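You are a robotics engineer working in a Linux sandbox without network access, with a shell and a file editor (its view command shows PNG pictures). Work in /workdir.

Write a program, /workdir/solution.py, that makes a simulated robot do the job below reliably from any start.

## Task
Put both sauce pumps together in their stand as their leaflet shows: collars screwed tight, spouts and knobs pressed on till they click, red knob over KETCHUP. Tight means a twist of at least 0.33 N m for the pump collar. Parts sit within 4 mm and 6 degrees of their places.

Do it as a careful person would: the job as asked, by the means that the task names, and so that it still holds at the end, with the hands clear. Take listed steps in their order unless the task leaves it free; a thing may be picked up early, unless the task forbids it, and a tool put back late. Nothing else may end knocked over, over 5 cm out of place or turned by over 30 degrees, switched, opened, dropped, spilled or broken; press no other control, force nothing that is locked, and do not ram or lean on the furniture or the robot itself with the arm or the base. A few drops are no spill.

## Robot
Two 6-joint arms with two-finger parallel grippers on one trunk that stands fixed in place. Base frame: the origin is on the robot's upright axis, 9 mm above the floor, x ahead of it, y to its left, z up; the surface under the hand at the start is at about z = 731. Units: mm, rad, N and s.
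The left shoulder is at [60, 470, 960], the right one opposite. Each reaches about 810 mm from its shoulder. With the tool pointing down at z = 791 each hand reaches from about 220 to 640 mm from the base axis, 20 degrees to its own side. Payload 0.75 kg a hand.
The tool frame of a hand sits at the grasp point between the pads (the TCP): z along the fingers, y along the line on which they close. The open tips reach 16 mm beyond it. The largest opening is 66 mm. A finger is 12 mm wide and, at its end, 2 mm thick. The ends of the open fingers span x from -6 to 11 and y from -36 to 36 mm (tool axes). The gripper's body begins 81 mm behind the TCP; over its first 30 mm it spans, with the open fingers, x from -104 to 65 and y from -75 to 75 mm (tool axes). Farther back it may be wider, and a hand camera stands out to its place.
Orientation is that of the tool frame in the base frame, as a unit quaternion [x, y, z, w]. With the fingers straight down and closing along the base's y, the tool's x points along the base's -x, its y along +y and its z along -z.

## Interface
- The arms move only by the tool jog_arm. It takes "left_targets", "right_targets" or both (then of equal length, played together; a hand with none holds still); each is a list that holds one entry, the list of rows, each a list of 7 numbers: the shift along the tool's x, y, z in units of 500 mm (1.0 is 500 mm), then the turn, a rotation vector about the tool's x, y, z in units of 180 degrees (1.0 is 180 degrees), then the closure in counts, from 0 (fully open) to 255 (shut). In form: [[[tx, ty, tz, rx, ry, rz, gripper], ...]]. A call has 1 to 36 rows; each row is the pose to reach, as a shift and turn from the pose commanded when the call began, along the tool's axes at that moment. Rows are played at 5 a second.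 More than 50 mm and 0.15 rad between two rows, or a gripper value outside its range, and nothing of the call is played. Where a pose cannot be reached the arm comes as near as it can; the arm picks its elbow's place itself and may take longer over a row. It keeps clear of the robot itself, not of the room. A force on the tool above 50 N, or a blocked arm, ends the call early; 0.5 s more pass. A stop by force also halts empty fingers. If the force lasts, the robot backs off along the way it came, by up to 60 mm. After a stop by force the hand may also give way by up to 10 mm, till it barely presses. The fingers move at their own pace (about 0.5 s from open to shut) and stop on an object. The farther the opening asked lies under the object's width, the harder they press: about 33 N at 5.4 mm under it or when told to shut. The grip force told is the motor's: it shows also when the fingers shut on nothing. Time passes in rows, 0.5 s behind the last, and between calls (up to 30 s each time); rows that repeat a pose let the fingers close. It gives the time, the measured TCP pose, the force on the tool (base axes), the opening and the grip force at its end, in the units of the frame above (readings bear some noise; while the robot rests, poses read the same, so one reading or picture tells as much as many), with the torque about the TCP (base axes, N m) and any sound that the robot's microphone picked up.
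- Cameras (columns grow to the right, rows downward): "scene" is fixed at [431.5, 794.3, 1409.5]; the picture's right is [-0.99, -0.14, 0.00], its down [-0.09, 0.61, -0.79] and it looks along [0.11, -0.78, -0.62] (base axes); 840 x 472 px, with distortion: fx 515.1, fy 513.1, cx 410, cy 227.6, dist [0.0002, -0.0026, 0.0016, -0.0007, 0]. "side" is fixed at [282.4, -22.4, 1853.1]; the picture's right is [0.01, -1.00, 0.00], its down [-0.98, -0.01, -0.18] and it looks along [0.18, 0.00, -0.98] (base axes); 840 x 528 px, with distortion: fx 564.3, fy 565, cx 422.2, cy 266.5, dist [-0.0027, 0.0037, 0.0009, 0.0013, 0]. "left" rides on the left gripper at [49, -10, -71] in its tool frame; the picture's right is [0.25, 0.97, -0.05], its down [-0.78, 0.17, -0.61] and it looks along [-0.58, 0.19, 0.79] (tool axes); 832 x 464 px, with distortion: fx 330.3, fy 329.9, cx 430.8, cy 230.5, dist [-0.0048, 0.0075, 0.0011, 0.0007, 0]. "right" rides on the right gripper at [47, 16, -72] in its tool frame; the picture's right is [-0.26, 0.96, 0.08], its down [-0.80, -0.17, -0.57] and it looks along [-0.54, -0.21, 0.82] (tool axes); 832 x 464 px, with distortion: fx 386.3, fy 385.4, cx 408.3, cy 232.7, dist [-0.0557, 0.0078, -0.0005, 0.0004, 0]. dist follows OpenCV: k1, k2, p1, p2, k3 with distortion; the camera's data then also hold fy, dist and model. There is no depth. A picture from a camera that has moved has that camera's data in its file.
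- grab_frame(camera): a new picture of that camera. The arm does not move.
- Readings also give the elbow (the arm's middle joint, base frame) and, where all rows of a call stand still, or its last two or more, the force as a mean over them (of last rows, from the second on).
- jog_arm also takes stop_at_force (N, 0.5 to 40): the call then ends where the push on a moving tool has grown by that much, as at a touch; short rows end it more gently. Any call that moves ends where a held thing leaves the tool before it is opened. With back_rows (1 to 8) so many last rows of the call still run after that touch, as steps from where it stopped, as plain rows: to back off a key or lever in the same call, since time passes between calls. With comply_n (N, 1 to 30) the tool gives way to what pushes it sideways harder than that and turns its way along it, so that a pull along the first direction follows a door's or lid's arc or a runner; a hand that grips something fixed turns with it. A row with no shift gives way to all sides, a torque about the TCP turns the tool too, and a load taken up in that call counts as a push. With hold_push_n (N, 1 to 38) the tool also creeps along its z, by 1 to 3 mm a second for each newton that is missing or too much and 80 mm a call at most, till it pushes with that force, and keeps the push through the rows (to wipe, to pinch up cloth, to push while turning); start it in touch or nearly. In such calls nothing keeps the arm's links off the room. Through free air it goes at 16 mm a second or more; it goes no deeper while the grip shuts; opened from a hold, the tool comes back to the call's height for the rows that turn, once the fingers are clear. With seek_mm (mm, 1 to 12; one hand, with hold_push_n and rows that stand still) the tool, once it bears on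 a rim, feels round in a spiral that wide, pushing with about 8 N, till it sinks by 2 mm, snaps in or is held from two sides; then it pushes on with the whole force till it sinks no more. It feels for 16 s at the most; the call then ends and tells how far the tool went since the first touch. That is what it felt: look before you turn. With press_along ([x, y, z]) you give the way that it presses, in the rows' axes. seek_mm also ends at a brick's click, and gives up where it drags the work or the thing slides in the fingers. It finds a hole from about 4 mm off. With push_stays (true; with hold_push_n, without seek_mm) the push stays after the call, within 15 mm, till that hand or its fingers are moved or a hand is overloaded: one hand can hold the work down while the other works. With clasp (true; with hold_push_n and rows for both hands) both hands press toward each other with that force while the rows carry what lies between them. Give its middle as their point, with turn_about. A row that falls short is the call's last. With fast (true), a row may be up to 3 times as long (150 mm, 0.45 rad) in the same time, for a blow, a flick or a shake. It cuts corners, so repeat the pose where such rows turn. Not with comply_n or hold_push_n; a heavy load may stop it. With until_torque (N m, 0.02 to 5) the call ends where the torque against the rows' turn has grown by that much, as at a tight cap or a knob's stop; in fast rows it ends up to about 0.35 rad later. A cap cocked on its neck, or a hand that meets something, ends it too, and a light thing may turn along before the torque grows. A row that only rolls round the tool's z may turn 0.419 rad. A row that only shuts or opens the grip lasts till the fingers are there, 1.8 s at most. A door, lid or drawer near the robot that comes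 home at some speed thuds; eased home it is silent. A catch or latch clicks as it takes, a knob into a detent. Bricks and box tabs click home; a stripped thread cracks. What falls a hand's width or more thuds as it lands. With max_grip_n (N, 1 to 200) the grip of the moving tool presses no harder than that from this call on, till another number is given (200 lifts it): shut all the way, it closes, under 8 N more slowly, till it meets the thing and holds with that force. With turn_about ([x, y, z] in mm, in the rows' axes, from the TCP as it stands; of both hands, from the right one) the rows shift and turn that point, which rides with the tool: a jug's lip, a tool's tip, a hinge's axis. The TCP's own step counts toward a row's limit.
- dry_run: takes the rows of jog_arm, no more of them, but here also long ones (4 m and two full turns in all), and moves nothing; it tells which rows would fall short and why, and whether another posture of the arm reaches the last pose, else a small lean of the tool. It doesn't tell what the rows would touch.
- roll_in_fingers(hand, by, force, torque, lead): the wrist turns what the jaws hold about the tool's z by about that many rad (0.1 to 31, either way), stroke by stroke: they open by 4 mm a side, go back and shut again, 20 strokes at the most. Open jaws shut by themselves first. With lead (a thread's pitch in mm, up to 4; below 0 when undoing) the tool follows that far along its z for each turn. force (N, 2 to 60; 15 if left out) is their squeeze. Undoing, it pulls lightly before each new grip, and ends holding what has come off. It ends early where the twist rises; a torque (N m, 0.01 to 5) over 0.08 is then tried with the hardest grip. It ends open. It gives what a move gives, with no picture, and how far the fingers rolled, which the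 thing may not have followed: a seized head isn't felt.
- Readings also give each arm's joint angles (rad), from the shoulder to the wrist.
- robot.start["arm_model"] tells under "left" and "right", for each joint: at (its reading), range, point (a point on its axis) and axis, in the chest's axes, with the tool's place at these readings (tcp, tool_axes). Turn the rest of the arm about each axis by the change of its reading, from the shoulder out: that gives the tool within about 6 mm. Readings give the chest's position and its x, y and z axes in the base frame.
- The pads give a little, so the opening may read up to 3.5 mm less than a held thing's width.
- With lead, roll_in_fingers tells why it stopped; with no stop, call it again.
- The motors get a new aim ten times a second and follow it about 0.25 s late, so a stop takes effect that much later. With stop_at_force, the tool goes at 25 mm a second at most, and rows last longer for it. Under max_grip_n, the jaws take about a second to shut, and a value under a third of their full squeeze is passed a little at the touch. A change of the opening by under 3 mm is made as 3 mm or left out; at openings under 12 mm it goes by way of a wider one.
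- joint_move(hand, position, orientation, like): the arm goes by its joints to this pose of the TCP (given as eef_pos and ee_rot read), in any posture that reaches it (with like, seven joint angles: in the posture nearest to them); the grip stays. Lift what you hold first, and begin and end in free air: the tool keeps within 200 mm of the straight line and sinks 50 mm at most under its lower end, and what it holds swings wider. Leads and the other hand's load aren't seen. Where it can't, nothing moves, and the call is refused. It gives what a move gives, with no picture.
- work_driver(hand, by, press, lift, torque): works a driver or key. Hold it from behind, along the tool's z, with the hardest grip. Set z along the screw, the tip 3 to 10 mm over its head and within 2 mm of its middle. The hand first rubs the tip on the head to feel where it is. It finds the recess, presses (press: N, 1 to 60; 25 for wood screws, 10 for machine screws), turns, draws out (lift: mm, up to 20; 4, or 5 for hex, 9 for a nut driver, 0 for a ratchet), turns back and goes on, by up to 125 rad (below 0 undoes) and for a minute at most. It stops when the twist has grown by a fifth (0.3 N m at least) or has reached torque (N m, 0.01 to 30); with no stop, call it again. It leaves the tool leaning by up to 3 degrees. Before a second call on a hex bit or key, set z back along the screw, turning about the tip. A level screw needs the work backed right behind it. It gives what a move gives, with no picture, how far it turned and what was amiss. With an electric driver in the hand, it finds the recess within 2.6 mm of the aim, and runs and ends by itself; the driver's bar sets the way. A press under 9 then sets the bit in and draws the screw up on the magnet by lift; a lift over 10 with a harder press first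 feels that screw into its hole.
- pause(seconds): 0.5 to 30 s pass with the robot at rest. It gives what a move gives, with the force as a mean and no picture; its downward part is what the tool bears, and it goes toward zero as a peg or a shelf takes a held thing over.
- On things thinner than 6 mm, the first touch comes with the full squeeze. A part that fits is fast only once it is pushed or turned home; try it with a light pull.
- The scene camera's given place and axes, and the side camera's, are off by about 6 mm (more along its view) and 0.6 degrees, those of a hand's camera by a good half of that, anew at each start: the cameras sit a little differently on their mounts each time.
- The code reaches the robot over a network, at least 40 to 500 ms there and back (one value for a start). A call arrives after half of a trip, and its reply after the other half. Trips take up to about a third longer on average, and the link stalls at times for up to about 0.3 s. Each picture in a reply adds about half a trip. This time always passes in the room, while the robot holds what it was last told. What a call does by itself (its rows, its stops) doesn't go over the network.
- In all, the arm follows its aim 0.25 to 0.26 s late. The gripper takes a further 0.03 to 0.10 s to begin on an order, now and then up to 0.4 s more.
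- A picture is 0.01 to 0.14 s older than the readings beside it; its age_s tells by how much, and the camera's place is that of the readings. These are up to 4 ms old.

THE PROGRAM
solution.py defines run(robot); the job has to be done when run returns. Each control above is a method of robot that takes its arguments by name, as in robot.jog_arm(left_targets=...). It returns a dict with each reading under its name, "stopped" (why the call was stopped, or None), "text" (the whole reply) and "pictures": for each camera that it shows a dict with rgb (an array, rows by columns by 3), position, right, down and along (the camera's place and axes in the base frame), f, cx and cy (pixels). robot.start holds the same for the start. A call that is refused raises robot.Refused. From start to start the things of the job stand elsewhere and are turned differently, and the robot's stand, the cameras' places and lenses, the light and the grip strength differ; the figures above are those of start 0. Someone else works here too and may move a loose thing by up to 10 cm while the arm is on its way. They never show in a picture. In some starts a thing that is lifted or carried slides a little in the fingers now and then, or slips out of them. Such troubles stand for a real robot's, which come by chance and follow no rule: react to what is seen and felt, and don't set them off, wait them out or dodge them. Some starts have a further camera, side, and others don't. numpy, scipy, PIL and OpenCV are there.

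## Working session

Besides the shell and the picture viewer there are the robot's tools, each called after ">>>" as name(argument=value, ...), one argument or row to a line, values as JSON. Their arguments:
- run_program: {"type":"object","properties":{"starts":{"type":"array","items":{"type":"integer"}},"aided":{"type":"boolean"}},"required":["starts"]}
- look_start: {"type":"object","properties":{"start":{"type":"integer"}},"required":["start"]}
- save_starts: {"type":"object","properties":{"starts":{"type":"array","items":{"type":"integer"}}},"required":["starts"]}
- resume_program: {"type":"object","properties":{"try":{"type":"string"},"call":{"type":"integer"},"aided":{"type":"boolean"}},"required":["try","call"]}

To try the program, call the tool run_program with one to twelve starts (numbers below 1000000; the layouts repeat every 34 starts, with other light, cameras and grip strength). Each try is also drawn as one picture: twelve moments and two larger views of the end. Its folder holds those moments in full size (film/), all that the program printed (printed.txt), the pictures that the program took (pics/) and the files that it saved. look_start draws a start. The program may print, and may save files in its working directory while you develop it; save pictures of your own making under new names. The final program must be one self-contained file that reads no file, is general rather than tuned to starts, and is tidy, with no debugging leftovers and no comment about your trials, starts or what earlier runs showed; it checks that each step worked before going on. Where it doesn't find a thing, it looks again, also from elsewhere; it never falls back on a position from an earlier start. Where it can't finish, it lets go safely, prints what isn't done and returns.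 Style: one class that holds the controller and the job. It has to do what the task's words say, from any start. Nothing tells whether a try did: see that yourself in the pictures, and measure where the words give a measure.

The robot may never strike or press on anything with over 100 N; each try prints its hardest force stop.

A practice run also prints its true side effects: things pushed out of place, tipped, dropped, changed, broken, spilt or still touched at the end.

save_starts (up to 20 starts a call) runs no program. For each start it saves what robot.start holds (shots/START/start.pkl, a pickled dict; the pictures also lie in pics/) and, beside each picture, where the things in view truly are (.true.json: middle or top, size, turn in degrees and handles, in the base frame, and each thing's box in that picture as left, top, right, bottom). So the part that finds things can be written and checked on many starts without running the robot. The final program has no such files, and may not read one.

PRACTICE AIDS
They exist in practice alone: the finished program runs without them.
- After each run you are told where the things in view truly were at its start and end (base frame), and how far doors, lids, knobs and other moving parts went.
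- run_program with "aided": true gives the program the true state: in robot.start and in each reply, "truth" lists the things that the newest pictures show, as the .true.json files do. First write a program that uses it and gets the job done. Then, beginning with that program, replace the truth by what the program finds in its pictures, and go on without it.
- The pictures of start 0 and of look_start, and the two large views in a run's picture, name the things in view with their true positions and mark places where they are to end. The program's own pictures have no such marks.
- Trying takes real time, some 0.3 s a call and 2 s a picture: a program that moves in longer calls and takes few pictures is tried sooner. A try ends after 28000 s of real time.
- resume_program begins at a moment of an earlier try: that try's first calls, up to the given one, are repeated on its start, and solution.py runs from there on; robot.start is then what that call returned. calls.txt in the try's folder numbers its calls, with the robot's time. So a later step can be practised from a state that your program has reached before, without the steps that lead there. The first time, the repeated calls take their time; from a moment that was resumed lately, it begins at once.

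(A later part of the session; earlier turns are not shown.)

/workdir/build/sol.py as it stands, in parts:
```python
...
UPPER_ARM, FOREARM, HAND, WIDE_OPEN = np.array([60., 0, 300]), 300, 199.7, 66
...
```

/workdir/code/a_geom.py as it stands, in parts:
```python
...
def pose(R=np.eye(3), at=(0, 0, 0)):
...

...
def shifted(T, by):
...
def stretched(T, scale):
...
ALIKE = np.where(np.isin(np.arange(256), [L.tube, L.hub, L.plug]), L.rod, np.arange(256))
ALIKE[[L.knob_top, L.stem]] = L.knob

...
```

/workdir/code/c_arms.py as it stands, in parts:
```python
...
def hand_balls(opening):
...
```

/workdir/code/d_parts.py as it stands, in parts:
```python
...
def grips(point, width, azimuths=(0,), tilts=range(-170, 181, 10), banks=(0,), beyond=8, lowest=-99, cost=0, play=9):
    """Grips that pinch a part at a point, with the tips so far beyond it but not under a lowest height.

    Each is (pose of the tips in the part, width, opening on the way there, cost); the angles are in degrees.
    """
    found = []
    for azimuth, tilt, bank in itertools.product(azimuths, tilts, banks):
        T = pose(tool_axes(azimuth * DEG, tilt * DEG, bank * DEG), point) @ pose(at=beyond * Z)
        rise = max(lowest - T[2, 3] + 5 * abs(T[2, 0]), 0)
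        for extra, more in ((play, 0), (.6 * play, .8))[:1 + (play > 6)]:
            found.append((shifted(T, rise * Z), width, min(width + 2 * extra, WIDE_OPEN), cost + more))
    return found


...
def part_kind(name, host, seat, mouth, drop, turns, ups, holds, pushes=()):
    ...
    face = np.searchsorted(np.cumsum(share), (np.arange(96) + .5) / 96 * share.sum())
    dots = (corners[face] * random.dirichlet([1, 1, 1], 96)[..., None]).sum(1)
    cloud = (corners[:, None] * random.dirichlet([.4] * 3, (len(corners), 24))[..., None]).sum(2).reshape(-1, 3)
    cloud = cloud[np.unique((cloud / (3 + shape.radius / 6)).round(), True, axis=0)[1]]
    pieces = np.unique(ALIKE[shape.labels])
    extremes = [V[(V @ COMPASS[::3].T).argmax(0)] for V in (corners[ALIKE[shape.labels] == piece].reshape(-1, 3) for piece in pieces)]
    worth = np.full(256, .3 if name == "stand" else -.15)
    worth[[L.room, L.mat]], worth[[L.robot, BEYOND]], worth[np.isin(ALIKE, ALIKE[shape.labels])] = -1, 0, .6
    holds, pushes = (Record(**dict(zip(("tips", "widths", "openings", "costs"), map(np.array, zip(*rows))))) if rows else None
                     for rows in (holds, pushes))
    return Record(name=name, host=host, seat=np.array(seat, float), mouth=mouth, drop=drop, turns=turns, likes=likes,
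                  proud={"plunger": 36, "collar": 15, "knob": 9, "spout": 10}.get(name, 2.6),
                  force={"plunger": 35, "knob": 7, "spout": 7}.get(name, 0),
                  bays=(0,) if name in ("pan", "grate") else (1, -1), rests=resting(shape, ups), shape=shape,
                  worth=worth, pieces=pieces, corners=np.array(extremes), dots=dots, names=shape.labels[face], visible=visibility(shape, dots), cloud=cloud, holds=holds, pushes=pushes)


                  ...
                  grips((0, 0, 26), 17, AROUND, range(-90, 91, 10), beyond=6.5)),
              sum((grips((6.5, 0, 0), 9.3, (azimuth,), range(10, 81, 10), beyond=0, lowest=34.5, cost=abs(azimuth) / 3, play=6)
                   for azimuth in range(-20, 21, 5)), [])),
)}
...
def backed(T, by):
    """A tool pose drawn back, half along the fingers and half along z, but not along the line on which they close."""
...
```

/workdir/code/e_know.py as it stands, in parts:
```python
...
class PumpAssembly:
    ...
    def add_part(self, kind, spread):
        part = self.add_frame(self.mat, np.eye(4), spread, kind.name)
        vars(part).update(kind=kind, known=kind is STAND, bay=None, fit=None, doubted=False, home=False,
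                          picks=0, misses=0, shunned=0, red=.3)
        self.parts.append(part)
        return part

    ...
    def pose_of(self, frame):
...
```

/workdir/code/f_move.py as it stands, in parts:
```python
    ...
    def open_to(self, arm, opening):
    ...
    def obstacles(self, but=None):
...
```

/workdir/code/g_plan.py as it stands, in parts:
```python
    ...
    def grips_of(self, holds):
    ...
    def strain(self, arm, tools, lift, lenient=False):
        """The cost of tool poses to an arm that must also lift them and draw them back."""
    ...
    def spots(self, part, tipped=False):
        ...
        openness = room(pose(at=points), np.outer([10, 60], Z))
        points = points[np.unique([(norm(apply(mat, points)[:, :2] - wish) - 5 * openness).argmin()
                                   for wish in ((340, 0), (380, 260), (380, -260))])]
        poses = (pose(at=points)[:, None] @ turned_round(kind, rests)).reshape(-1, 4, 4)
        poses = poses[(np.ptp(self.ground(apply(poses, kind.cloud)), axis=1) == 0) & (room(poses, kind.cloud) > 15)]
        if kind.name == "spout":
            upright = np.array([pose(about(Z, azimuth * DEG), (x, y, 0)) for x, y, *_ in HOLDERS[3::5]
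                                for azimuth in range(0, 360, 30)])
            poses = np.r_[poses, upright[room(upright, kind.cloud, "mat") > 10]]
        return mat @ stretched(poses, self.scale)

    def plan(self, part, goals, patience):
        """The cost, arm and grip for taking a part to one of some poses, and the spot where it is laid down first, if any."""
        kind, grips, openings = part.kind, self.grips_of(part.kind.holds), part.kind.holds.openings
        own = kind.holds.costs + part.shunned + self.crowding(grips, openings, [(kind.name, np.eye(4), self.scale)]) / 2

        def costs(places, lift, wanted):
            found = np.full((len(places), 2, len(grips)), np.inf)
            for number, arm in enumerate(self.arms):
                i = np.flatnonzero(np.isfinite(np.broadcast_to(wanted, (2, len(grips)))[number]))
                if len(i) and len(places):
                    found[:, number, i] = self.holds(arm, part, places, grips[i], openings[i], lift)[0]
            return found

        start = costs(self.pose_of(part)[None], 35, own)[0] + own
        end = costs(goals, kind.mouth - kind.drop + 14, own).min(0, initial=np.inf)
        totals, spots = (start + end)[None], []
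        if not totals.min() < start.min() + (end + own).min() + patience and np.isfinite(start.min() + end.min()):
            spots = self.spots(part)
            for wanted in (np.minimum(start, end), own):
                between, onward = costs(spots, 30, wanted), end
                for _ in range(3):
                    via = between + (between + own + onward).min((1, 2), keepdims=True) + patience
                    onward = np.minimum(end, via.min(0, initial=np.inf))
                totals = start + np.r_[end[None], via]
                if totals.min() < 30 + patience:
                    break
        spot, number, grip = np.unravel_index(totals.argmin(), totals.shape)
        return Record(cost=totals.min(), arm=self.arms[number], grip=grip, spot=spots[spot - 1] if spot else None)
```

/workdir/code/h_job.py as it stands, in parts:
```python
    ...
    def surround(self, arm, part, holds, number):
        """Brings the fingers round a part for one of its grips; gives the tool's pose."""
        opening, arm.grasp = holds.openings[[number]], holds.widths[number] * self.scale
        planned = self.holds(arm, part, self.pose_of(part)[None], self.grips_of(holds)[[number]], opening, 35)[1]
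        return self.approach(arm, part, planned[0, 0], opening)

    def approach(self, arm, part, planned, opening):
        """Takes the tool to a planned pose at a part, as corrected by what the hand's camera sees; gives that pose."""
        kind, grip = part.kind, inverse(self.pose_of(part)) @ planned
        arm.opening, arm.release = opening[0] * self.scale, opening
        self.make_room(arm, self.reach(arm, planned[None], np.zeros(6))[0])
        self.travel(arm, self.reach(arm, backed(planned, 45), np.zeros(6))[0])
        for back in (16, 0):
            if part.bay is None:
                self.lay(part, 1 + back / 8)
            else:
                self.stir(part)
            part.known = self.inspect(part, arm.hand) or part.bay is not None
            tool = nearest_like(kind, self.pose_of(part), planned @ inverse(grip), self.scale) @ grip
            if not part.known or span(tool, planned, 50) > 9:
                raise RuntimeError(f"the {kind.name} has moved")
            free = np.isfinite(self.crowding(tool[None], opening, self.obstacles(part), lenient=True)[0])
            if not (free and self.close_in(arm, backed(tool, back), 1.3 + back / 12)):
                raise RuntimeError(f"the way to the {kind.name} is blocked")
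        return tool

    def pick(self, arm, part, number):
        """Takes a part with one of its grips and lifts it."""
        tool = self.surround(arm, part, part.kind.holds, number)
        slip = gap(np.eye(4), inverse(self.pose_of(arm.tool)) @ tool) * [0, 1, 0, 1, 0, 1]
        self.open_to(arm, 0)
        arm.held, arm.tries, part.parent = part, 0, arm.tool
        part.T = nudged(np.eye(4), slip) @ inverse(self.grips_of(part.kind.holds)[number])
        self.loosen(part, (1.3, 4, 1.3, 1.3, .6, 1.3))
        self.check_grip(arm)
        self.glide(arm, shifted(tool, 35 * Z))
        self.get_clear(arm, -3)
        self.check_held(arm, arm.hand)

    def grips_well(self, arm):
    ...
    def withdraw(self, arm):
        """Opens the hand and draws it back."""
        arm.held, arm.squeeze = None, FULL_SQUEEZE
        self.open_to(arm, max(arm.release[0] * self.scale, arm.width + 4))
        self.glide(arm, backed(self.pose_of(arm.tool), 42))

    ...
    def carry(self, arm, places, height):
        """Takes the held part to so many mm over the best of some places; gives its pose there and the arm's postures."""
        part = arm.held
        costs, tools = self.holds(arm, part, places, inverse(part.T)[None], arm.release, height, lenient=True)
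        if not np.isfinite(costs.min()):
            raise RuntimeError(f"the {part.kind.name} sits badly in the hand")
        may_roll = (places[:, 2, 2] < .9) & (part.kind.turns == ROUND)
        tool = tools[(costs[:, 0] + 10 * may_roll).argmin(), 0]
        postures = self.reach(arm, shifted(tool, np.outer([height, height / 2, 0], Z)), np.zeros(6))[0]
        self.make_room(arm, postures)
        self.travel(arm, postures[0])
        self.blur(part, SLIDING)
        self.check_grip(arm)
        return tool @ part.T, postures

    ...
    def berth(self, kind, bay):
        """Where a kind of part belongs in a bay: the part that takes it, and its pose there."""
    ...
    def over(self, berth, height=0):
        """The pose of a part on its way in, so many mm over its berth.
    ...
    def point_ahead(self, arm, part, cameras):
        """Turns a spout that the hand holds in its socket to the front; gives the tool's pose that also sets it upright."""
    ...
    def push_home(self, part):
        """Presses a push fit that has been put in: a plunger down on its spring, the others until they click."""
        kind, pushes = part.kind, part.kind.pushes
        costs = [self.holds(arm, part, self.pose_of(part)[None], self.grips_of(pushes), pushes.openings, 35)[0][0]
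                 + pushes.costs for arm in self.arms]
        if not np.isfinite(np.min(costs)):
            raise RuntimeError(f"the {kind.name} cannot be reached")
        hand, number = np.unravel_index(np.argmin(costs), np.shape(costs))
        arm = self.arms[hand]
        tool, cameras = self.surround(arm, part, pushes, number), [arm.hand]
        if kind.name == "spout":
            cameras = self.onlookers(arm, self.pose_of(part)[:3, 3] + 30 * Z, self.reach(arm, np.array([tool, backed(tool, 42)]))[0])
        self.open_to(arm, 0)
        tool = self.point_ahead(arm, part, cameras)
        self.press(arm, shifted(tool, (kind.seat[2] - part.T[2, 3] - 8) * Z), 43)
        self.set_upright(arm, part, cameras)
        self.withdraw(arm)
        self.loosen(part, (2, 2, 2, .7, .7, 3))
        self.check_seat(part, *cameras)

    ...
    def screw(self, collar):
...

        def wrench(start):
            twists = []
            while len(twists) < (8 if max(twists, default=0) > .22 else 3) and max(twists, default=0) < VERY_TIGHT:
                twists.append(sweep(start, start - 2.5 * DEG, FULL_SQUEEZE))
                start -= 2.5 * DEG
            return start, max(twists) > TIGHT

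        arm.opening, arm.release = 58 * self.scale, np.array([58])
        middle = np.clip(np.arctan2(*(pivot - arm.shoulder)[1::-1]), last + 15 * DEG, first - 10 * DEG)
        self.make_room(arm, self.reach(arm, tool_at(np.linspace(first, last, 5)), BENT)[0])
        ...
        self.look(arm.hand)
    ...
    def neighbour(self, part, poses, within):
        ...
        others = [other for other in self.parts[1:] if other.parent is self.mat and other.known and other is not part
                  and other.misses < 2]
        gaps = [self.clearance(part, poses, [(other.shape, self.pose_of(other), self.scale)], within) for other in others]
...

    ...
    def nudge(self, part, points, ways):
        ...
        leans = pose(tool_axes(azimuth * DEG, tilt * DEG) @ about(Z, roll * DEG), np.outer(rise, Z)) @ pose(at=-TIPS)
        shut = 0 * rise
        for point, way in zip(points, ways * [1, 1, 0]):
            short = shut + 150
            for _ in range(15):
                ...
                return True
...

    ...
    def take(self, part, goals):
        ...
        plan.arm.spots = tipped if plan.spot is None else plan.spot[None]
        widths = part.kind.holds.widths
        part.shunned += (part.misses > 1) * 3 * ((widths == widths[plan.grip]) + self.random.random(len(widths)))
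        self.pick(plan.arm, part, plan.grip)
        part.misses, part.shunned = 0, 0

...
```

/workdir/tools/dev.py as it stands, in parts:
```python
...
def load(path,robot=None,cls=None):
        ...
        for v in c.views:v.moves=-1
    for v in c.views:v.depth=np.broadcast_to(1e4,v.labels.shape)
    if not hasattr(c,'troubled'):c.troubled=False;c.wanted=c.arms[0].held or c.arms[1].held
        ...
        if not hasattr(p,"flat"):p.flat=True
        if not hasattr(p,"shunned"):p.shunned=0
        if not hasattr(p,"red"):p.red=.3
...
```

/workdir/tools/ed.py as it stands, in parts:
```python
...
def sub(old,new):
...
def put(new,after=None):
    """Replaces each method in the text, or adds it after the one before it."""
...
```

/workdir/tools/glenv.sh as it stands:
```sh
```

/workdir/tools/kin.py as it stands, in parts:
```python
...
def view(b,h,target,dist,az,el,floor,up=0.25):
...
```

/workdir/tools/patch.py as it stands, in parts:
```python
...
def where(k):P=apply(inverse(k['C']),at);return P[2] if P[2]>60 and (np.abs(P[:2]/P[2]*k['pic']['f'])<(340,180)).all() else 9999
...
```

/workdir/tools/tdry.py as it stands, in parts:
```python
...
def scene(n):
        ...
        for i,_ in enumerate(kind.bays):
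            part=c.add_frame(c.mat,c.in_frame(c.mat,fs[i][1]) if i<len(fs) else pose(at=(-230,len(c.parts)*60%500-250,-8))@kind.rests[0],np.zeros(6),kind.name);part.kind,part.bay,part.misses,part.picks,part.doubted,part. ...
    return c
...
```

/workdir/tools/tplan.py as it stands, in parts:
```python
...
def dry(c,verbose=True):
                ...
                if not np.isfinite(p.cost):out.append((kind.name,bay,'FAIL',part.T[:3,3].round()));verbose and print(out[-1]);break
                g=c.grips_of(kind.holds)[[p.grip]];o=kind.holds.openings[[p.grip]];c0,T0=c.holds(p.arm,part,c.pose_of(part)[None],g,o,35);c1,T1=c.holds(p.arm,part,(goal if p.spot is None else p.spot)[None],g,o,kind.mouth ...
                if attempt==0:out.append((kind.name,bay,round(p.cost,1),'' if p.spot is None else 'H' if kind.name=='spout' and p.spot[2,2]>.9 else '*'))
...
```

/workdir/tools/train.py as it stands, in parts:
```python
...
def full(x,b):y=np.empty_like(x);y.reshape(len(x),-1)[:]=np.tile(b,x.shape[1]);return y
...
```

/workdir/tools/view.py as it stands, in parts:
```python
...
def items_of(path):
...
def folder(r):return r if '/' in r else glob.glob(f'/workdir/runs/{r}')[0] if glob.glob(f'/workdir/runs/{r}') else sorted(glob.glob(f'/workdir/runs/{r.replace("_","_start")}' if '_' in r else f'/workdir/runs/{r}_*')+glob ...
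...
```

View /workdir/v/a.png

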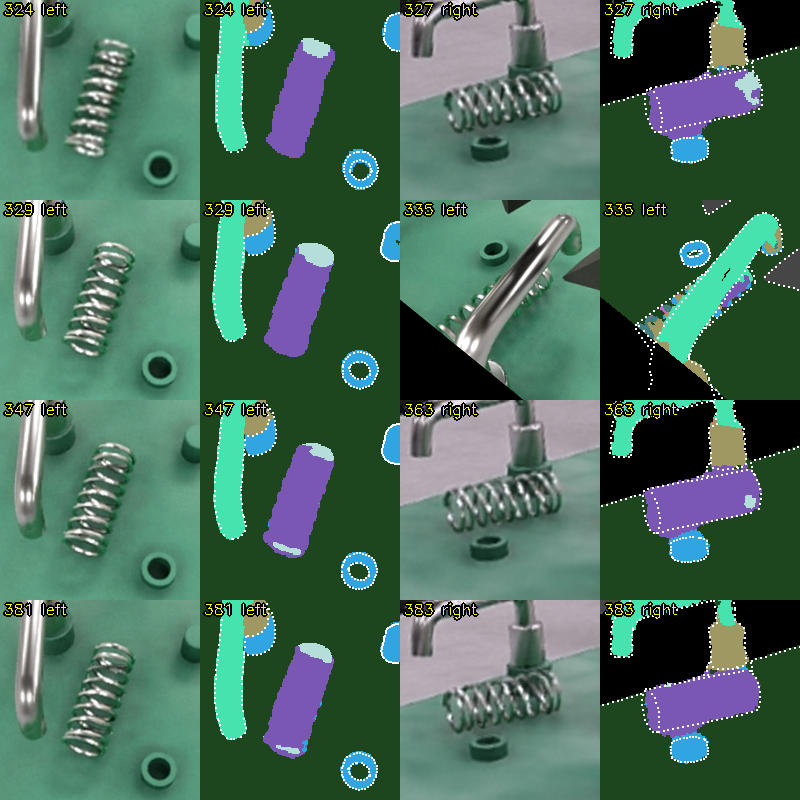

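```bash
cd /workdir && . tools/env.sh && ts_ 029_176 756 775 125 | grep -v "^[0-9]* open_to" | sed -E 's/ F \[[^]]*\]//' | head -30; cat > tools/qs.py <<'E'
"""python tools/qs.py RUN a b hand: joint angles per call"""
import view,sys,numpy as np
np.set_printoptions(precision=2,suppress=True)
h=sys.argv[4]
for n,name,k,r in view.items_of(view.folder(sys.argv[1])+'/calls.pkl'):
    if int(sys.argv[2])<=n<=int(sys.argv[3]) and (h+'_targets' in k or k.get('hand')==h):print(n,np.delete(r[h+'_joint angles'],2)*np.where([1,0,0,1,0,1],-1 if h=='left' else 1,1),r[h+'_contact_force'],r[h+'_gripper_width'],[l[:90] for l in r['text'].split('\n') if 'reach' in l or 'short' in l])
E
python tools/qs.py 029_176 762 773 right; python tools/qs.py 028_173 886 895 left; grep -n -A3 "^LABELS" code/a_geom.py | cut -c1-200
```

```text
756 look R stand 0.84 spo32:0.79
757 glide R [535.8 -85.2 929.7] t24 a-2 err [0.6 0.1 1.8] w 21.2
758 look R stand 0.88 spo32:0.86
759 glide R [539.3 -85.3 914.1] t25 a-2 err [-0.9 0.1 0.4] w 21.2
763 look R L stand 0.69 lid28:0.24 spo32:0.32 col36:0.34 kno39:0.13
763 refit spout#32 0.64 [536.4 -86.5 862. ] tilt 7.8 yaw -15.6
763 point_ahead -15.5 [5.5 -5.4] 0.6375
764 glide R [549.9 -84.1 914.1] t20 a-1 err [-0.6 -0.1 -0.7] w 0.0
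766 look R L stand 0.75 lid28:0.36 spo32:0.54 col36:0.31 kno39:0.43
766 point_ahead -7.8 [0.3 -3.8] 0.5405405405405406
767 glide R [551.6 -82. 912.3] t16 a6 err [-0.7 -0. -0.6] w 0.0
769 look R L stand 0.75 lid28:0.39 spo31:0.48 spo32:0.61 col36:0.35
769 point_ahead -7.7 [0.3 -3.8] 0.6075949367088608
770 glide R [552.9 -79.7 910.5] t12 a15 err [-1.8 -1. -0.4] w 0.0
770 press R [552.9 -79.7 900.8] t12 a15 43
770 xx glide RuntimeError('the R arm does not reach that far')
770 xx press RuntimeError('the R arm does not reach that far')
770 xx push_home RuntimeError('the R arm does not reach that far')
770 recover
771 xx glide RuntimeError('the R arm does not reach that far')
771 xx recover RuntimeError('the R arm does not reach that far')
771 real 46.1
771 push_home spout#32
773 look R stand 0.82 spo32:0.39
773 refit spout#32 0.65 [542.1 -89.2 862. ] tilt 6.9 yaw -5.0
774 glide R [536.1 -86.7 930. ] t27 a-8 err [0.3 -0.6 -0.1] w 21.0
775 look R stand 0.83 spo32:0.79
764 [ 0.74  0.89  0.69 -0.23  1.32  0.64] [-10.6, -9.3, -0.6] 0.0 []
767 [ 0.72  0.95  0.55 -0.15  1.41  0.46] [-7.1, -6.3, -1.2] 0.0 []
770 [ 0.7   1.06  0.34 -0.08  1.55  0.29] [-6.7, -4.4, 0.3] 0.0 []
771 [ 0.7   1.06  0.36 -0.08  1.54  0.29] [4.5, 4.4, 2.2] 21.0 []
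772 [ 0.75  0.79  0.73 -0.23  1.38  0.9 ] [11.6, 10.3, 1.1] 21.0 []
886 [-0.85  1.    0.69  0.68  0.92 -1.1 ] [-5.2, 5.3, 1.6] 19.9 []
888 [-0.85  1.    0.69  0.68  0.92 -1.1 ] [-6.6, 7.0, 1.1] 7.8 []
891 [-0.84  1.14  0.34  0.57  1.16 -1.01] [-7.6, 7.3, 0.5] 7.8 []
894 [-0.84  1.15  0.37  0.58  1.13 -1.02] [0.9, -1.3, -2.7] 19.9 []
895 [-0.86  1.06  0.45  0.58  1.18 -1.02] [1.0, -0.3, -4.3] 19.9 []
120:LABELS = ("room mat holder robot rim wall well tray ketchup mustard pan pan_in grate grate_side jar jar_in lid "
121-          "lid_under neck neck_in socket socket_in barrel flange bore ball spring spring_end rod piston collar "
122-          "collar_top collar_in knob knob_top stem tube hub plug").split()
123-L = Record(**{name: number for number, name in enumerate(LABELS)})
```

```bash
cd /workdir && . tools/env.sh && tr_ 029_176 745 762 125 | grep "open_to\|pose_in\|point_a"; python tools/spouts.py 028_182 028_202 028_193 029_187 029_200 029_177 029_191 029_176 2>&1 | cut -c1-200 | head -20; python tools/view.py 029_176 758,762,763 zoom=536,-86,895 r=42 mode=o cols=3 px=300
```

```text
748 point_ahead -1.0 [-0.3 0.2] 0.5078125
751 open_to R 34.33 -> 34.2
754 pose_in spout [-0.3 -4.1 -0.6 0.5 0.1 1.2] 0.7040816326530612
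761 open_to R 0.00 -> 0.0

028_182 1002 
   1027 press r t82 a90 7: n=3 err [0.1 -0.1 2.1] F [0.9 -0.3 10.9] -> [0.8 -4.6 1.8 0.1 0.3 1.9] 
   1051 press r t23 a11 43: SNAP@3 n=3 err [0.2 -0.7 1.4] F [-6.1 -5.1 12.9] -> [-0. 0.3 -0. -0.4 0.1 0. 
028_182 1059 
   1090 press l t10 a-4 7: n=1 err [-1.5 -1.2 -4.6] F [11.9 -12.4 0. ] -> [0.4 -3.8 1.2 0.4 0.2 1.4] 
   1106 press l ] t20 a3 43: SNAP@7 n=7 err [0.5 -0.7 1.9] F [0.1 0.3 29.7] -> [-0.3 -1. 0.7 0.4 -0.1 0.8]

028_202 838 
   867 press l ] t89 a-91 7: n=1 err [-0.6 1. -4.3] F [-4.5 1.9 3.9] -> [-1.1 -4.8 3.6 0.4 0.1 2. 
   889 press l t30 a-4 43: SNAP@4 n=4 err [-0.5 -0.1 1.7] F [-5.3 3.4 20. ] -> [-0.3 -0.1 0.7 0.2 -0.1 0.3] 
028_202 898 
   925 press r t20 a-0 7: n=2 err [0.7 -0.9 2.2] F [0.9 1.8 11.1] -> [-0.9 -3.3 6.4 -0.2 0.1 1. 
   944 press r t20 a-5 43: SNAP@4 n=4 err [0.6 -0.2 2. ] F [-6.7 -6.3 17.3] -> [-0.9 -0.1 1.4 0.1 -0.7 0.2]

028_193 734 
   781 press l t21 a-19 7: n=3 err [-0.3 -0.7 2.9] F [2.7 -4.4 14.1] -> [-0.8 -4.8 2.2 0.4 0.3 1.6] 
   804 press l t21 a-6 43: SNAP@6 n=6 err [0.1 0.5 1.6] F [7.2 -6.5 28.7] -> [-0.6 0.6 2. 0.2 -0.2 -1.1] 
028_193 815 
   843 press r t90 a72 7: n=1 err [-0.2 -1.3 -2.5] F [-1.9 -1.9 4. ] -> [-0.6 -3.3 2.4 -0.2 -0.1 0.9] 
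```

View /workdir/v/a.png

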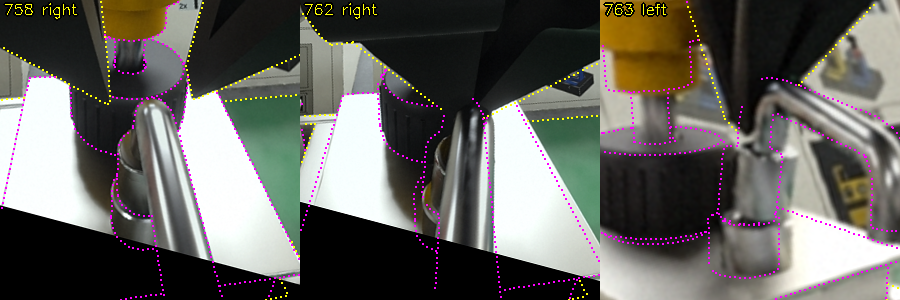

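```bash
cd /workdir && . tools/env.sh && R="024_137 024_145 025_151 026_149 027_172 027_174 027_175 028_202 028_173 028_193 029_187 029_200 029_177 029_191 029_176 029_178 029_180 029_184"; python tools/tdry.py $R > /tmp/dry0.txt 2>&1; python - <<'E'
from ed import *
sub('''    Each is (pose of the tips in the part, width, opening on the way there, cost); the angles are in degrees.''',
    '''    Each is (pose of the tips in the part, the jaws' gap on the way there and when shut, cost); the angles are in degrees.''')
sub("found.append((shifted(T, rise * Z), width, min(width + 2 * extra, WIDE_OPEN), cost + more))","found.append((shifted(T, rise * Z), (min(width + 2 * extra, WIDE_OPEN), width), cost + more))")
sub('("tips", "widths", "openings", "costs")','("tips", "jaws", "costs")')
sub("""range(10, 81, 10), beyond=0, lowest=34.5, cost=abs(azimuth) / 3, play=6)
                   for azimuth in range(-20, 21, 5)), [])),""","""(tilt,), beyond=0, lowest=34.5, cost=abs(azimuth) / 3 + 70 / tilt, play=6)
                   for azimuth in range(-20, 21, 5) for tilt in range(20, 81, 10)), [])),""")
put('''
    def crowding(self, tools, jaws, obstacles, lenient=False, shutting=True):
        """The cost of being near to things, at tool poses and on the way there."""
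        cost = np.zeros(len(tools))
        for back, gaps in zip((0, 14, 34, 0), jaws.T[[0, 0, 0] + [1] * shutting]):
            for opening in np.unique(gaps):
                i = np.flatnonzero((gaps == opening) & np.isfinite(cost))
                room = self.room(backed(tools[i], back), hand_balls(opening * self.scale), obstacles, 12)
                cost[i] = np.maximum(cost[i], np.where(room < .5 - 2 * lenient, np.inf,
                                                       8 * np.exp(-room.clip(-2) / 2.5) - .06).sum(0))
        return cost

    def holds(self, arm, part, places, grips, jaws, lift, lenient=False):
        """For each place of a part and each grip, the least cost of holding it so, and the tool's pose.

        It costs more to come as the hand did when it missed the part.
        """
        tools = places[:, None, None] @ stretched(part.kind.likes, self.scale) @ grips[:, None]
        shape, tools = tools.shape[:3], tools.reshape(-1, 4, 4)
        cost = self.strain(arm, tools, lift, lenient)
        i = np.flatnonzero(np.isfinite(cost))
        cost[i] += self.crowding(tools[i], jaws[np.unravel_index(i, shape)[1]], self.obstacles(part), lenient)
        for missed in part.missed:
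            cost[i] += 4 * np.exp(-(((tools[i] - missed) * [1, 1, 1, .03]) ** 2).sum((1, 2)))
        best = cost.reshape(shape).argmin(2) + np.arange(0, len(cost), shape[2]).reshape(shape[:2])
        return cost[best], tools[best]
''')
sub("kind, grips, openings = part.kind, self.grips_of(part.kind.holds), part.kind.holds.openings","kind, grips, jaws = part.kind, self.grips_of(part.kind.holds), part.kind.holds.jaws")
sub("self.crowding(grips, openings, [(kind.name, np.eye(4), self.scale)]) / 2","self.crowding(grips, jaws, [(kind.name, np.eye(4), self.scale)], shutting=False) / 2")
sub("grips[i], openings[i], lift)","grips[i], jaws[i], lift)")
sub("""        opening, arm.grasp = holds.openings[[number]], holds.widths[number] * self.scale
        planned = self.holds(arm, part, self.pose_of(part)[None], self.grips_of(holds)[[number]], opening, 35)[1]
        return self.approach(arm, part, planned[0, 0], opening)

    def approach(self, arm, part, planned, opening):""","""        jaws = holds.jaws[[number]]
        planned = self.holds(arm, part, self.pose_of(part)[None], self.grips_of(holds)[[number]], jaws, 35)[1][0, 0]
        part.missed += [planned] * (part.bay is None)
        return self.approach(arm, part, planned, jaws)

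    def approach(self, arm, part, planned, jaws):""")
sub("arm.opening, arm.release = opening[0] * self.scale, opening","(arm.opening, arm.grasp), arm.jaws = jaws[0] * self.scale, jaws")
sub("self.crowding(tool[None], opening, self.obstacles(part), lenient=True)","self.crowding(tool[None], jaws, self.obstacles(part), lenient=True)")
sub("arm.release[0] * self.scale","arm.jaws[0, 0] * self.scale")
sub("[None], arm.release, height","[None], arm.jaws, height")
sub("pushes.openings","pushes.jaws")
sub("arm.opening, arm.release = 58 * self.scale, np.array([58])","arm.opening, arm.jaws = 58 * self.scale, np.array([[58, 48.6]])")
sub("""        shut = 0 * rise
""","""        shut = np.zeros((len(leans), 2))
""")
sub("short = shut + 150","short = np.full(len(leans), 150.)")
sub("widths = part.kind.holds.widths","widths = part.kind.holds.jaws[:, 1]")
sub("part.misses, part.shunned = 0, 0","part.misses, part.missed, part.shunned = 0, [], 0")
sub("picks=0, misses=0, shunned=0,","picks=0, misses=0, missed=[], shunned=0,")
sub("""upright[room(upright, kind.cloud, "mat") > 10]]""","""upright[room(upright, kind.cloud, "mat") > (10 if part is self.wanted else 70)]]""")
sub("and other.misses < 2]","and other.misses < 2 and other.picks < 5]")
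sub("""        costs = [self.holds(arm, part, self.pose_of(part)[None], self.grips_of(pushes), pushes.jaws, 35)[0][0]
                 + pushes.costs for arm in self.arms]""","""        places = np.array([self.pose_of(part), self.over(self.berth(kind, part.bay), -5)])
        costs = [self.holds(arm, part, places, self.grips_of(pushes), pushes.jaws, 35)[0] for arm in self.arms]
        costs = [(now + then.clip(None, 30)) / 2 + pushes.costs for now, then in costs]""")
sub("""        self.open_to(arm, 0)
        tool = self.point_ahead(arm, part, cameras)
""","""        self.open_to(arm, 0)
        if arm.grasp and not self.grips_well(arm):
            raise RuntimeError(f"the {kind.name} is not in the grip")
        tool = self.point_ahead(arm, part, cameras)
""")
E
sed -i 's/holds\.openings/holds.jaws/g' tools/tplan.py tools/tfail.py; sed -i 's/        if not hasattr(p,"shunned"):p.shunned=0/&\n        if not hasattr(p,"missed"):p.missed=[]/; s/^    for v in c.views:v.depth=np.broadcast_to(1e4,v.labels.shape)/&\n    for a in c.arms:\n        if hasattr(a,"release"):a.jaws=np.array([[a.release[0],getattr(a,"grasp",0)]])/' tools/dev.py; sed -i 's/;c.parts.append(part);c.lay/;part.missed=[];c.parts.append(part);c.lay/' tools/tdry.py; grep -n "widths\|release" tools/*.py | cut -c1-100; cat tools/tplan.py | cut -c1-220 | head -16
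```

```text
tools/dev.py:38:        if hasattr(a,"release"):a.jaws=np.array([[a.release[0],getattr(a,"grasp",0)]
import sys,pickle,time,numpy as np
sys.path[:0]=['/workdir/tools','/workdir/build'];import sol
from sol import *
np.set_printoptions(precision=1,suppress=True,linewidth=150)
sol.load_net=lambda:None
def desc(T):z=T[:3,2];return f'tilt {np.degrees(np.arccos(-z[2])):.0f} az {np.degrees(np.arctan2(z[1],z[0])):.0f}'
def dry(c,verbose=True):
    out=[]
    for kind in KINDS.values():
        for bay in sorted(kind.bays,key=lambda bay:bay*c.mat.T[1,3]):
            if (kind.name,bay) in c.seated:continue
            ps=[p for p in c.parts if p.kind is kind and p.bay is None and p.known]
            if not ps:out.append((kind.name,bay,'missing'));continue
            part=max(ps,key=lambda p:p.T[1,3]*bay) if kind.name!='knob' or not hasattr(ps[0],'red') else max(ps,key=lambda p:p.red*bay)
            for attempt in range(5):
                t=time.process_time();goal=c.over(c.berth(kind,bay),kind.drop);p=c.plan(part,goal[None],4+2*attempt);t=time.process_time()-t
```

```bash
cd /workdir && . tools/env.sh && python tools/build.py && R="024_137 024_145 025_151 026_149 027_172 027_174 027_175 028_202 028_173 028_193 029_187 029_200 029_177 029_191 029_176 029_178 029_180 029_184"; python tools/tdry.py $R > /tmp/dry1.txt 2>&1; paste -d'\n' /tmp/dry0.txt /tmp/dry1.txt | sed -E 's/\[[^]]*\] //' | uniq -u | cut -c1-200; S="029_178:spring:324+327+329+331+343+345+347+349+361+363+377+379+381+383"; python tools/treal.py $S | cut -d' ' -f3- | cut -d'|' -f1 > /tmp/s0.txt; sed -i 's/^ALIKE\[\[L.knob_top, L.stem\]\] = L.knob/ALIKE[[L.knob_top, L.stem, L.spring_end]] = L.knob, L.knob, L.spring/' code/a_geom.py; python tools/build.py; python tools/treal.py $S | cut -d' ' -f4- | cut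 -d'|' -f1 | paste /tmp/s0.txt - | sed -E 's/ +/ /g;s/flat //g'
```

```text
2205 lines 680909 bytes
024_137 lid+1:9.9* sw+1:l50/64 sw-1:r35/92 spout+1:27.8* spout-1:8.8H
024_137 lid+1:9.9* sw+1:l50/64 sw-1:r35/92 spout+1:27.8*
025_151 pan+0:14.4 jar+1:9.8* lid+1:10.8* collar+1:8.5* sw+1:r45/72 sw-1:r35/132 knob-1:5.2* spout+1:21.2*
025_151 pan+0:14.5 jar+1:9.8* lid+1:10.8* collar+1:9.5* sw+1:r45/72 sw-1:r35/132 knob-1:5.2* spout+1:21.1*
026_149 sw+1:l50/76 sw-1:r35/140 spout+1:20.4H spout-1:14.3H
026_149 sw+1:l50/76 sw-1:r35/140 spout+1:23.8H spout-1:17.3H
027_175 jar+1:7.0* lid-1:8.0* sw+1:r45/100 sw-1:r20/140 spout-1:13.9H
027_175 jar+1:7.0* lid-1:8.0* sw+1:r45/100 sw-1:r20/140 spout-1:15.6
028_173 lid+1:10.6* lid-1:12.0* sw+1:l50/52 sw-1:r50/72 knob-1:6.0* spout+1:25.3*
028_173 lid+1:10.7* lid-1:12.0* sw+1:l50/52 sw-1:r50/72 knob-1:6.0* spout+1:25.4*
028_193 lid+1:9.5* sw+1:l40/80 sw-1:r35/124 spout+1:10.2H
028_193 lid+1:9.5* sw+1:l40/80 sw-1:r35/124 spout+1:16.9H
029_187 lid-1:8.9* sw+1:r45/64 sw-1:r35/108 spout+1:16.0H
029_187 lid-1:8.9* sw+1:r45/64 sw-1:r35/108 spout+1:19.7H
029_177 lid-1:10.3* sw+1:l50/72 sw-1:r50/84 spout+1:18.5H
029_177 lid-1:10.3* sw+1:l50/72 sw-1:r50/84 spout+1:22.0H
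029_178 lid+1:11.2* lid-1:8.9* sw+1:l50/68 sw-1:r50/76 spout-1:19.4H
029_178 lid+1:11.2* lid-1:8.9* sw+1:l50/68 sw-1:r50/76 spout-1:22.7H
029_180 lid+1:9.4* sw-1:r50/72 sw+1:l50/72 spout-1:20.7* spout+1:FAIL[-192.  364.   -3.]
029_180 lid+1:9.4* ball+1:FAIL[  1. 158.   0.] sw-1:r50/72 sw+1:l50/72 spout-1:20.7* spout+1:FAIL[-192.  364.   -3.]
2205 lines 680941 bytes
324 fit 0.44 [587.1 317.5 767.1] tilt 115 False 	fit 0.56 [589.6 317.8 761. ] tilt 97 False 
327 fit 0.50 [589.8 320.6 763.8] tilt 75 False 	fit 0.64 [587.6 318.8 764.6] tilt 73 False 
329 fit 0.56 [585.9 319.8 759.1] tilt 90 True 	fit 0.69 [586.9 317.8 760.3] tilt 96 False 
331 fit 0.00 [ 526.3 -392.8 773.4] tilt 0 True 	fit 0.00 [ 526.3 -392.8 773.4] tilt 0 True 
343 fit 0.48 [582.4 319.2 761.3] tilt 83 False 	fit 0.66 [586.1 318. 759.2] tilt 90 True 
345 fit 0.58 [589.4 322.1 760.3] tilt 95 False 	fit 0.60 [590.6 322.6 763.8] tilt 75 False 
347 fit 0.59 [587.3 318.6 759.2] tilt 90 True 	fit 0.71 [589.1 318.1 760.3] tilt 85 False 
349 fit 0.00 [ 526.3 -392.6 773.5] tilt 0 True 	fit 0.00 [ 526.3 -392.6 773.5] tilt 0 True 
361 fit 0.54 [587.7 318.9 759.2] tilt 90 True 	fit 0.68 [590.1 317.8 759.2] tilt 90 True 
363 fit 0.00 [ 526.3 -392.6 773.5] tilt 0 True 	fit 0.00 [ 526.3 -392.6 773.5] tilt 0 True 
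377 fit 0.48 [580. 318.5 773.8] tilt 29 False 	fit 0.60 [587.2 318.1 759.3] tilt 90 True 
379 fit 0.40 [552.6 285.3 777.7] tilt 66 False 	fit 0.55 [576.6 307.7 765.1] tilt 97 False 
381 fit 0.52 [588.5 318.8 759.3] tilt 90 True 	fit 0.68 [586.5 318.3 760.4] tilt 85 False 
383 fit 0.00 [ 526.3 -392.5 773.5] tilt 0 True 	fit 0.00 [ 526.3 -392.5 773.5] tilt 0 True 
```

```bash
cd /workdir && . tools/env.sh && python - <<'E'
from ed import *
put('''
    def crowding(self, tools, jaws, obstacles, lenient=False, shutting=True):
        """The cost of being near to things, at tool poses, on the way there and when the jaws shut."""
        cost = np.zeros(len(tools))
        for back, shut in [(0, 0), (14, 0), (34, 0)] + [(0, 1)] * shutting:
            for opening in np.unique(jaws[:, shut]):
                i = np.flatnonzero((jaws[:, shut] == opening) & np.isfinite(cost))
                room = self.room(backed(tools[i], back), hand_balls(opening * self.scale), obstacles, 12)
                nearness = 8 * np.exp(-(room + 2 * shut).clip(-2, 12) / 2.5) - .06
                cost[i] = np.maximum(cost[i], np.where(room < .5 - 2 * lenient, np.inf, nearness).sum(0))
        return cost
''')
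E
python tools/build.py; cat tools/mock.py | cut -c1-250; python tools/mock.py 029_180 | uniq -c | tail
```

```text
2205 lines 680970 bytes
"""python tools/mock.py RUN [P_TROUBLE]: runs the flow without physics or pictures, to catch errors; trace in /tmp/mock_startN"""
import dev,view,sys,random
from dev import *
d=view.folder(sys.argv[1]) if '_' in sys.argv[1] else '_start'+sys.argv[1];p=float((sys.argv[2:]+[0])[0]);w='/tmp/mock_start'+d.split('_start')[1];os.makedirs(w,exist_ok=True);os.chdir(w);OPT['keep']=[];OPT['patience']=9999;random.seed(1)
class Fake:
    Refused=type('Refused',(Exception,),{});start={};t=0
    def reply(s,k={},**more):
        r=dict(text='',stopped=None,time=s.t)
        for a in c.arms:
            q=s.q[a.hand];T=links(a.shoulder,q)[3];h=a.hand
            if h+'_targets' in k:
                v=np.array(k[h+'_targets'][0][-1]);A=a.aim@pose(turn(v[3:6]*np.pi),v[:3]*500)
                if norm((A-T)[:3,3])>40:T=A;q=joints(a.shoulder,A,a.q)[0]
            r.update({h+'_eef_pos':T[:3,3],h+'_ee_rot':Rotation.from_matrix(T[:3,:3]).as_quat(),h+'_joint angles':np.insert(q*np.where([1,0,0,1,0,1],-SIDE[h],1),2,0),h+'_gripper_width':a.opening or (a.grasp if random.random()>p/4 else 0),h+'_contact_
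        return {**r,**more}
    def jog_arm(s,**k):
        n=len(next(v for x,v in k.items() if 'targets' in x)[0]);assert 0<n<37;s.t+=n*.2+.7;return s.reply(k,stopped='blocked' if random.random()<p/4 else None,text='heard: snap'*s.hard)
    def joint_move(s,**k):return s.reply()
    def pause(s,**k):return s.reply()
F=Fake();F.hard=False
class Mock(Dev):
    def pictures(c,*n):F.t+=.7*len(n);return {x:0 for x in n}
    def take_in(c,pictures):
        for x in c.parts:x.fit=None if random.random()>p/3 else 0.
        for x in c.parts:
            if x.kind.name=='collar' and x.bay:x.turned=getattr(x,'turned',0)+1.3;x.T=pose(at=x.kind.seat+max(8-x.turned/2.2,0)*Z)
        return 1
    def onlookers(c,arm,*a):
        r=super().onlookers(arm,*a)
        if len(r)<2:print('alone:'+(arm.held.shape if arm.held else 'push'))
        return r
    def free_ball(c):
        for b in c.loose('ball'):
            if b.T[0,3]>55 and abs(b.T[1,3])<128:b.T=pose(at=(85,np.copysign(140,b.T[1,3]),0))
        return True
    most=0
    def press(c,arm,home,most):
        c.most=most
        try:super().press(arm,home,most)
        finally:c.most=0
    def screw(c,p):
        if len(sys.argv)>2:return super().screw(p)
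        w=c.widest_swing(p);p.home=True;p.T=pose(at=p.kind.seat)
        if w.first-w.last<50*DEG:print('swing',round((w.first-w.last)/DEG))
    def hop(c,arm,q):F.q[arm.hand]=q;return super().hop(arm,q)
    def fit(c,*a):return np.zeros((len(c.frames),2))
    def find(c,part,views,effort=0):
        if part.kind.name in('ball','spring') and part.bay:return 0
        c.hang(part,c.mat,np.zeros(6))
        if not part.known:part.T=first[part.number]
        part.known=True;part.fit=.8;return .8
    def drive(c,arm,path,push=None):
        F.q[arm.hand]=np.array(path[-1])-c.offsets[arm.slot];F.hard=bool(push is not None and c.most>40);return super().drive(arm,path,push)
def scene(n):
    k=view.items_of(f'/workdir/boot/shots_{n}/looks.pkl')[-1]
    c=PumpAssembly(Record(start=pickle.load(open(f'/workdir/shots/{n}/start.pkl','rb'))));st=[f for f in k['frames'] if f[0]=='stand'][0];c.mat.T=pose(about(Z,heading(st[1])),st[1][:3,3]);c.surveyed=True;c.offsets[0]=np.log(st[2]);c.ketchup=1;lost=[]
    for kind in KINDS.values():
        fs=[f for f in k['frames'] if f[0]==kind.name]
        for i,_ in enumerate(kind.bays):
            part=c.add_part(kind,np.zeros(6));part.known=True;part.red=i;lost+=[kind.name]*(i>=len(fs))
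            part.T=stretched(inverse(st[1])@fs[i][1],1/st[2]) if i<len(fs) else pose(at=(-230,len(c.parts)*60%500-250,-10))@kind.rests[0];c.lay(part,1)
    if lost:print('lost',*lost)
    save(c,'s.pkl');return 's.pkl'
R=Logged(F);c=load(sorted(glob.glob(d+'/state_*put_in.pkl'))[0] if '_' in sys.argv[1] else scene(sys.argv[1]),R,Mock);F.q={a.hand:a.q for a in c.arms};first={x.number:x.T for x in c.parts}
c.run();print('calls',R.n,'time',round(F.t))

import re
t=open('trace.txt').read()
print('plans',*[f'{a}:{float(b):.0f}' for a,b in re.findall(r'plan (\w+)#.*cost=(\S+)',t) if float(b)>16],'| picks',t.count(' pick left')+t.count(' pick right'),'hindr',*re.findall(r'hindrance (\w+)',t))
      1 Trouble: the ball cannot be reached
      1 Not done: ball, spring, spring, plunger, plunger, collar, collar, knob, knob, spout, spout
      1 calls 424 time 1112
      1 plans ball:inf ball:inf ball:inf ball:inf ball:inf ball:inf ball:inf ball:inf ball:inf ball:inf ball:inf ball:inf ball:inf ball:inf ball:inf ball:inf ball:inf ball:inf ball:inf ball:inf ball:inf ball:inf ball:inf ball:inf ball:inf ball:inf ball:inf ball:inf ball:inf ball:inf ball:inf ball:inf ball:inf ball:inf ball:inf ball:inf ball:inf ball:inf ball:inf ball:inf ball:inf ball:inf ball:inf ball:inf ball:inf ball:inf ball:inf ball:inf ball:inf ball:inf ball:inf ball:inf ball:inf ball:inf ball:inf ball:inf ball:inf ball:inf ball:inf ball:inf | picks 10 hindr ball ball ball ball ball ball ball ball ball ball ball ball ball ball ball ball ball ball ball ball ball ball ball ball ball ball ball ball ball ball ball ball ball ball ball ball ball ball ball ball ball ball ball ball ball ball ball ball ball ball ball ball ball ball ball ball ball ball ball ball
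```

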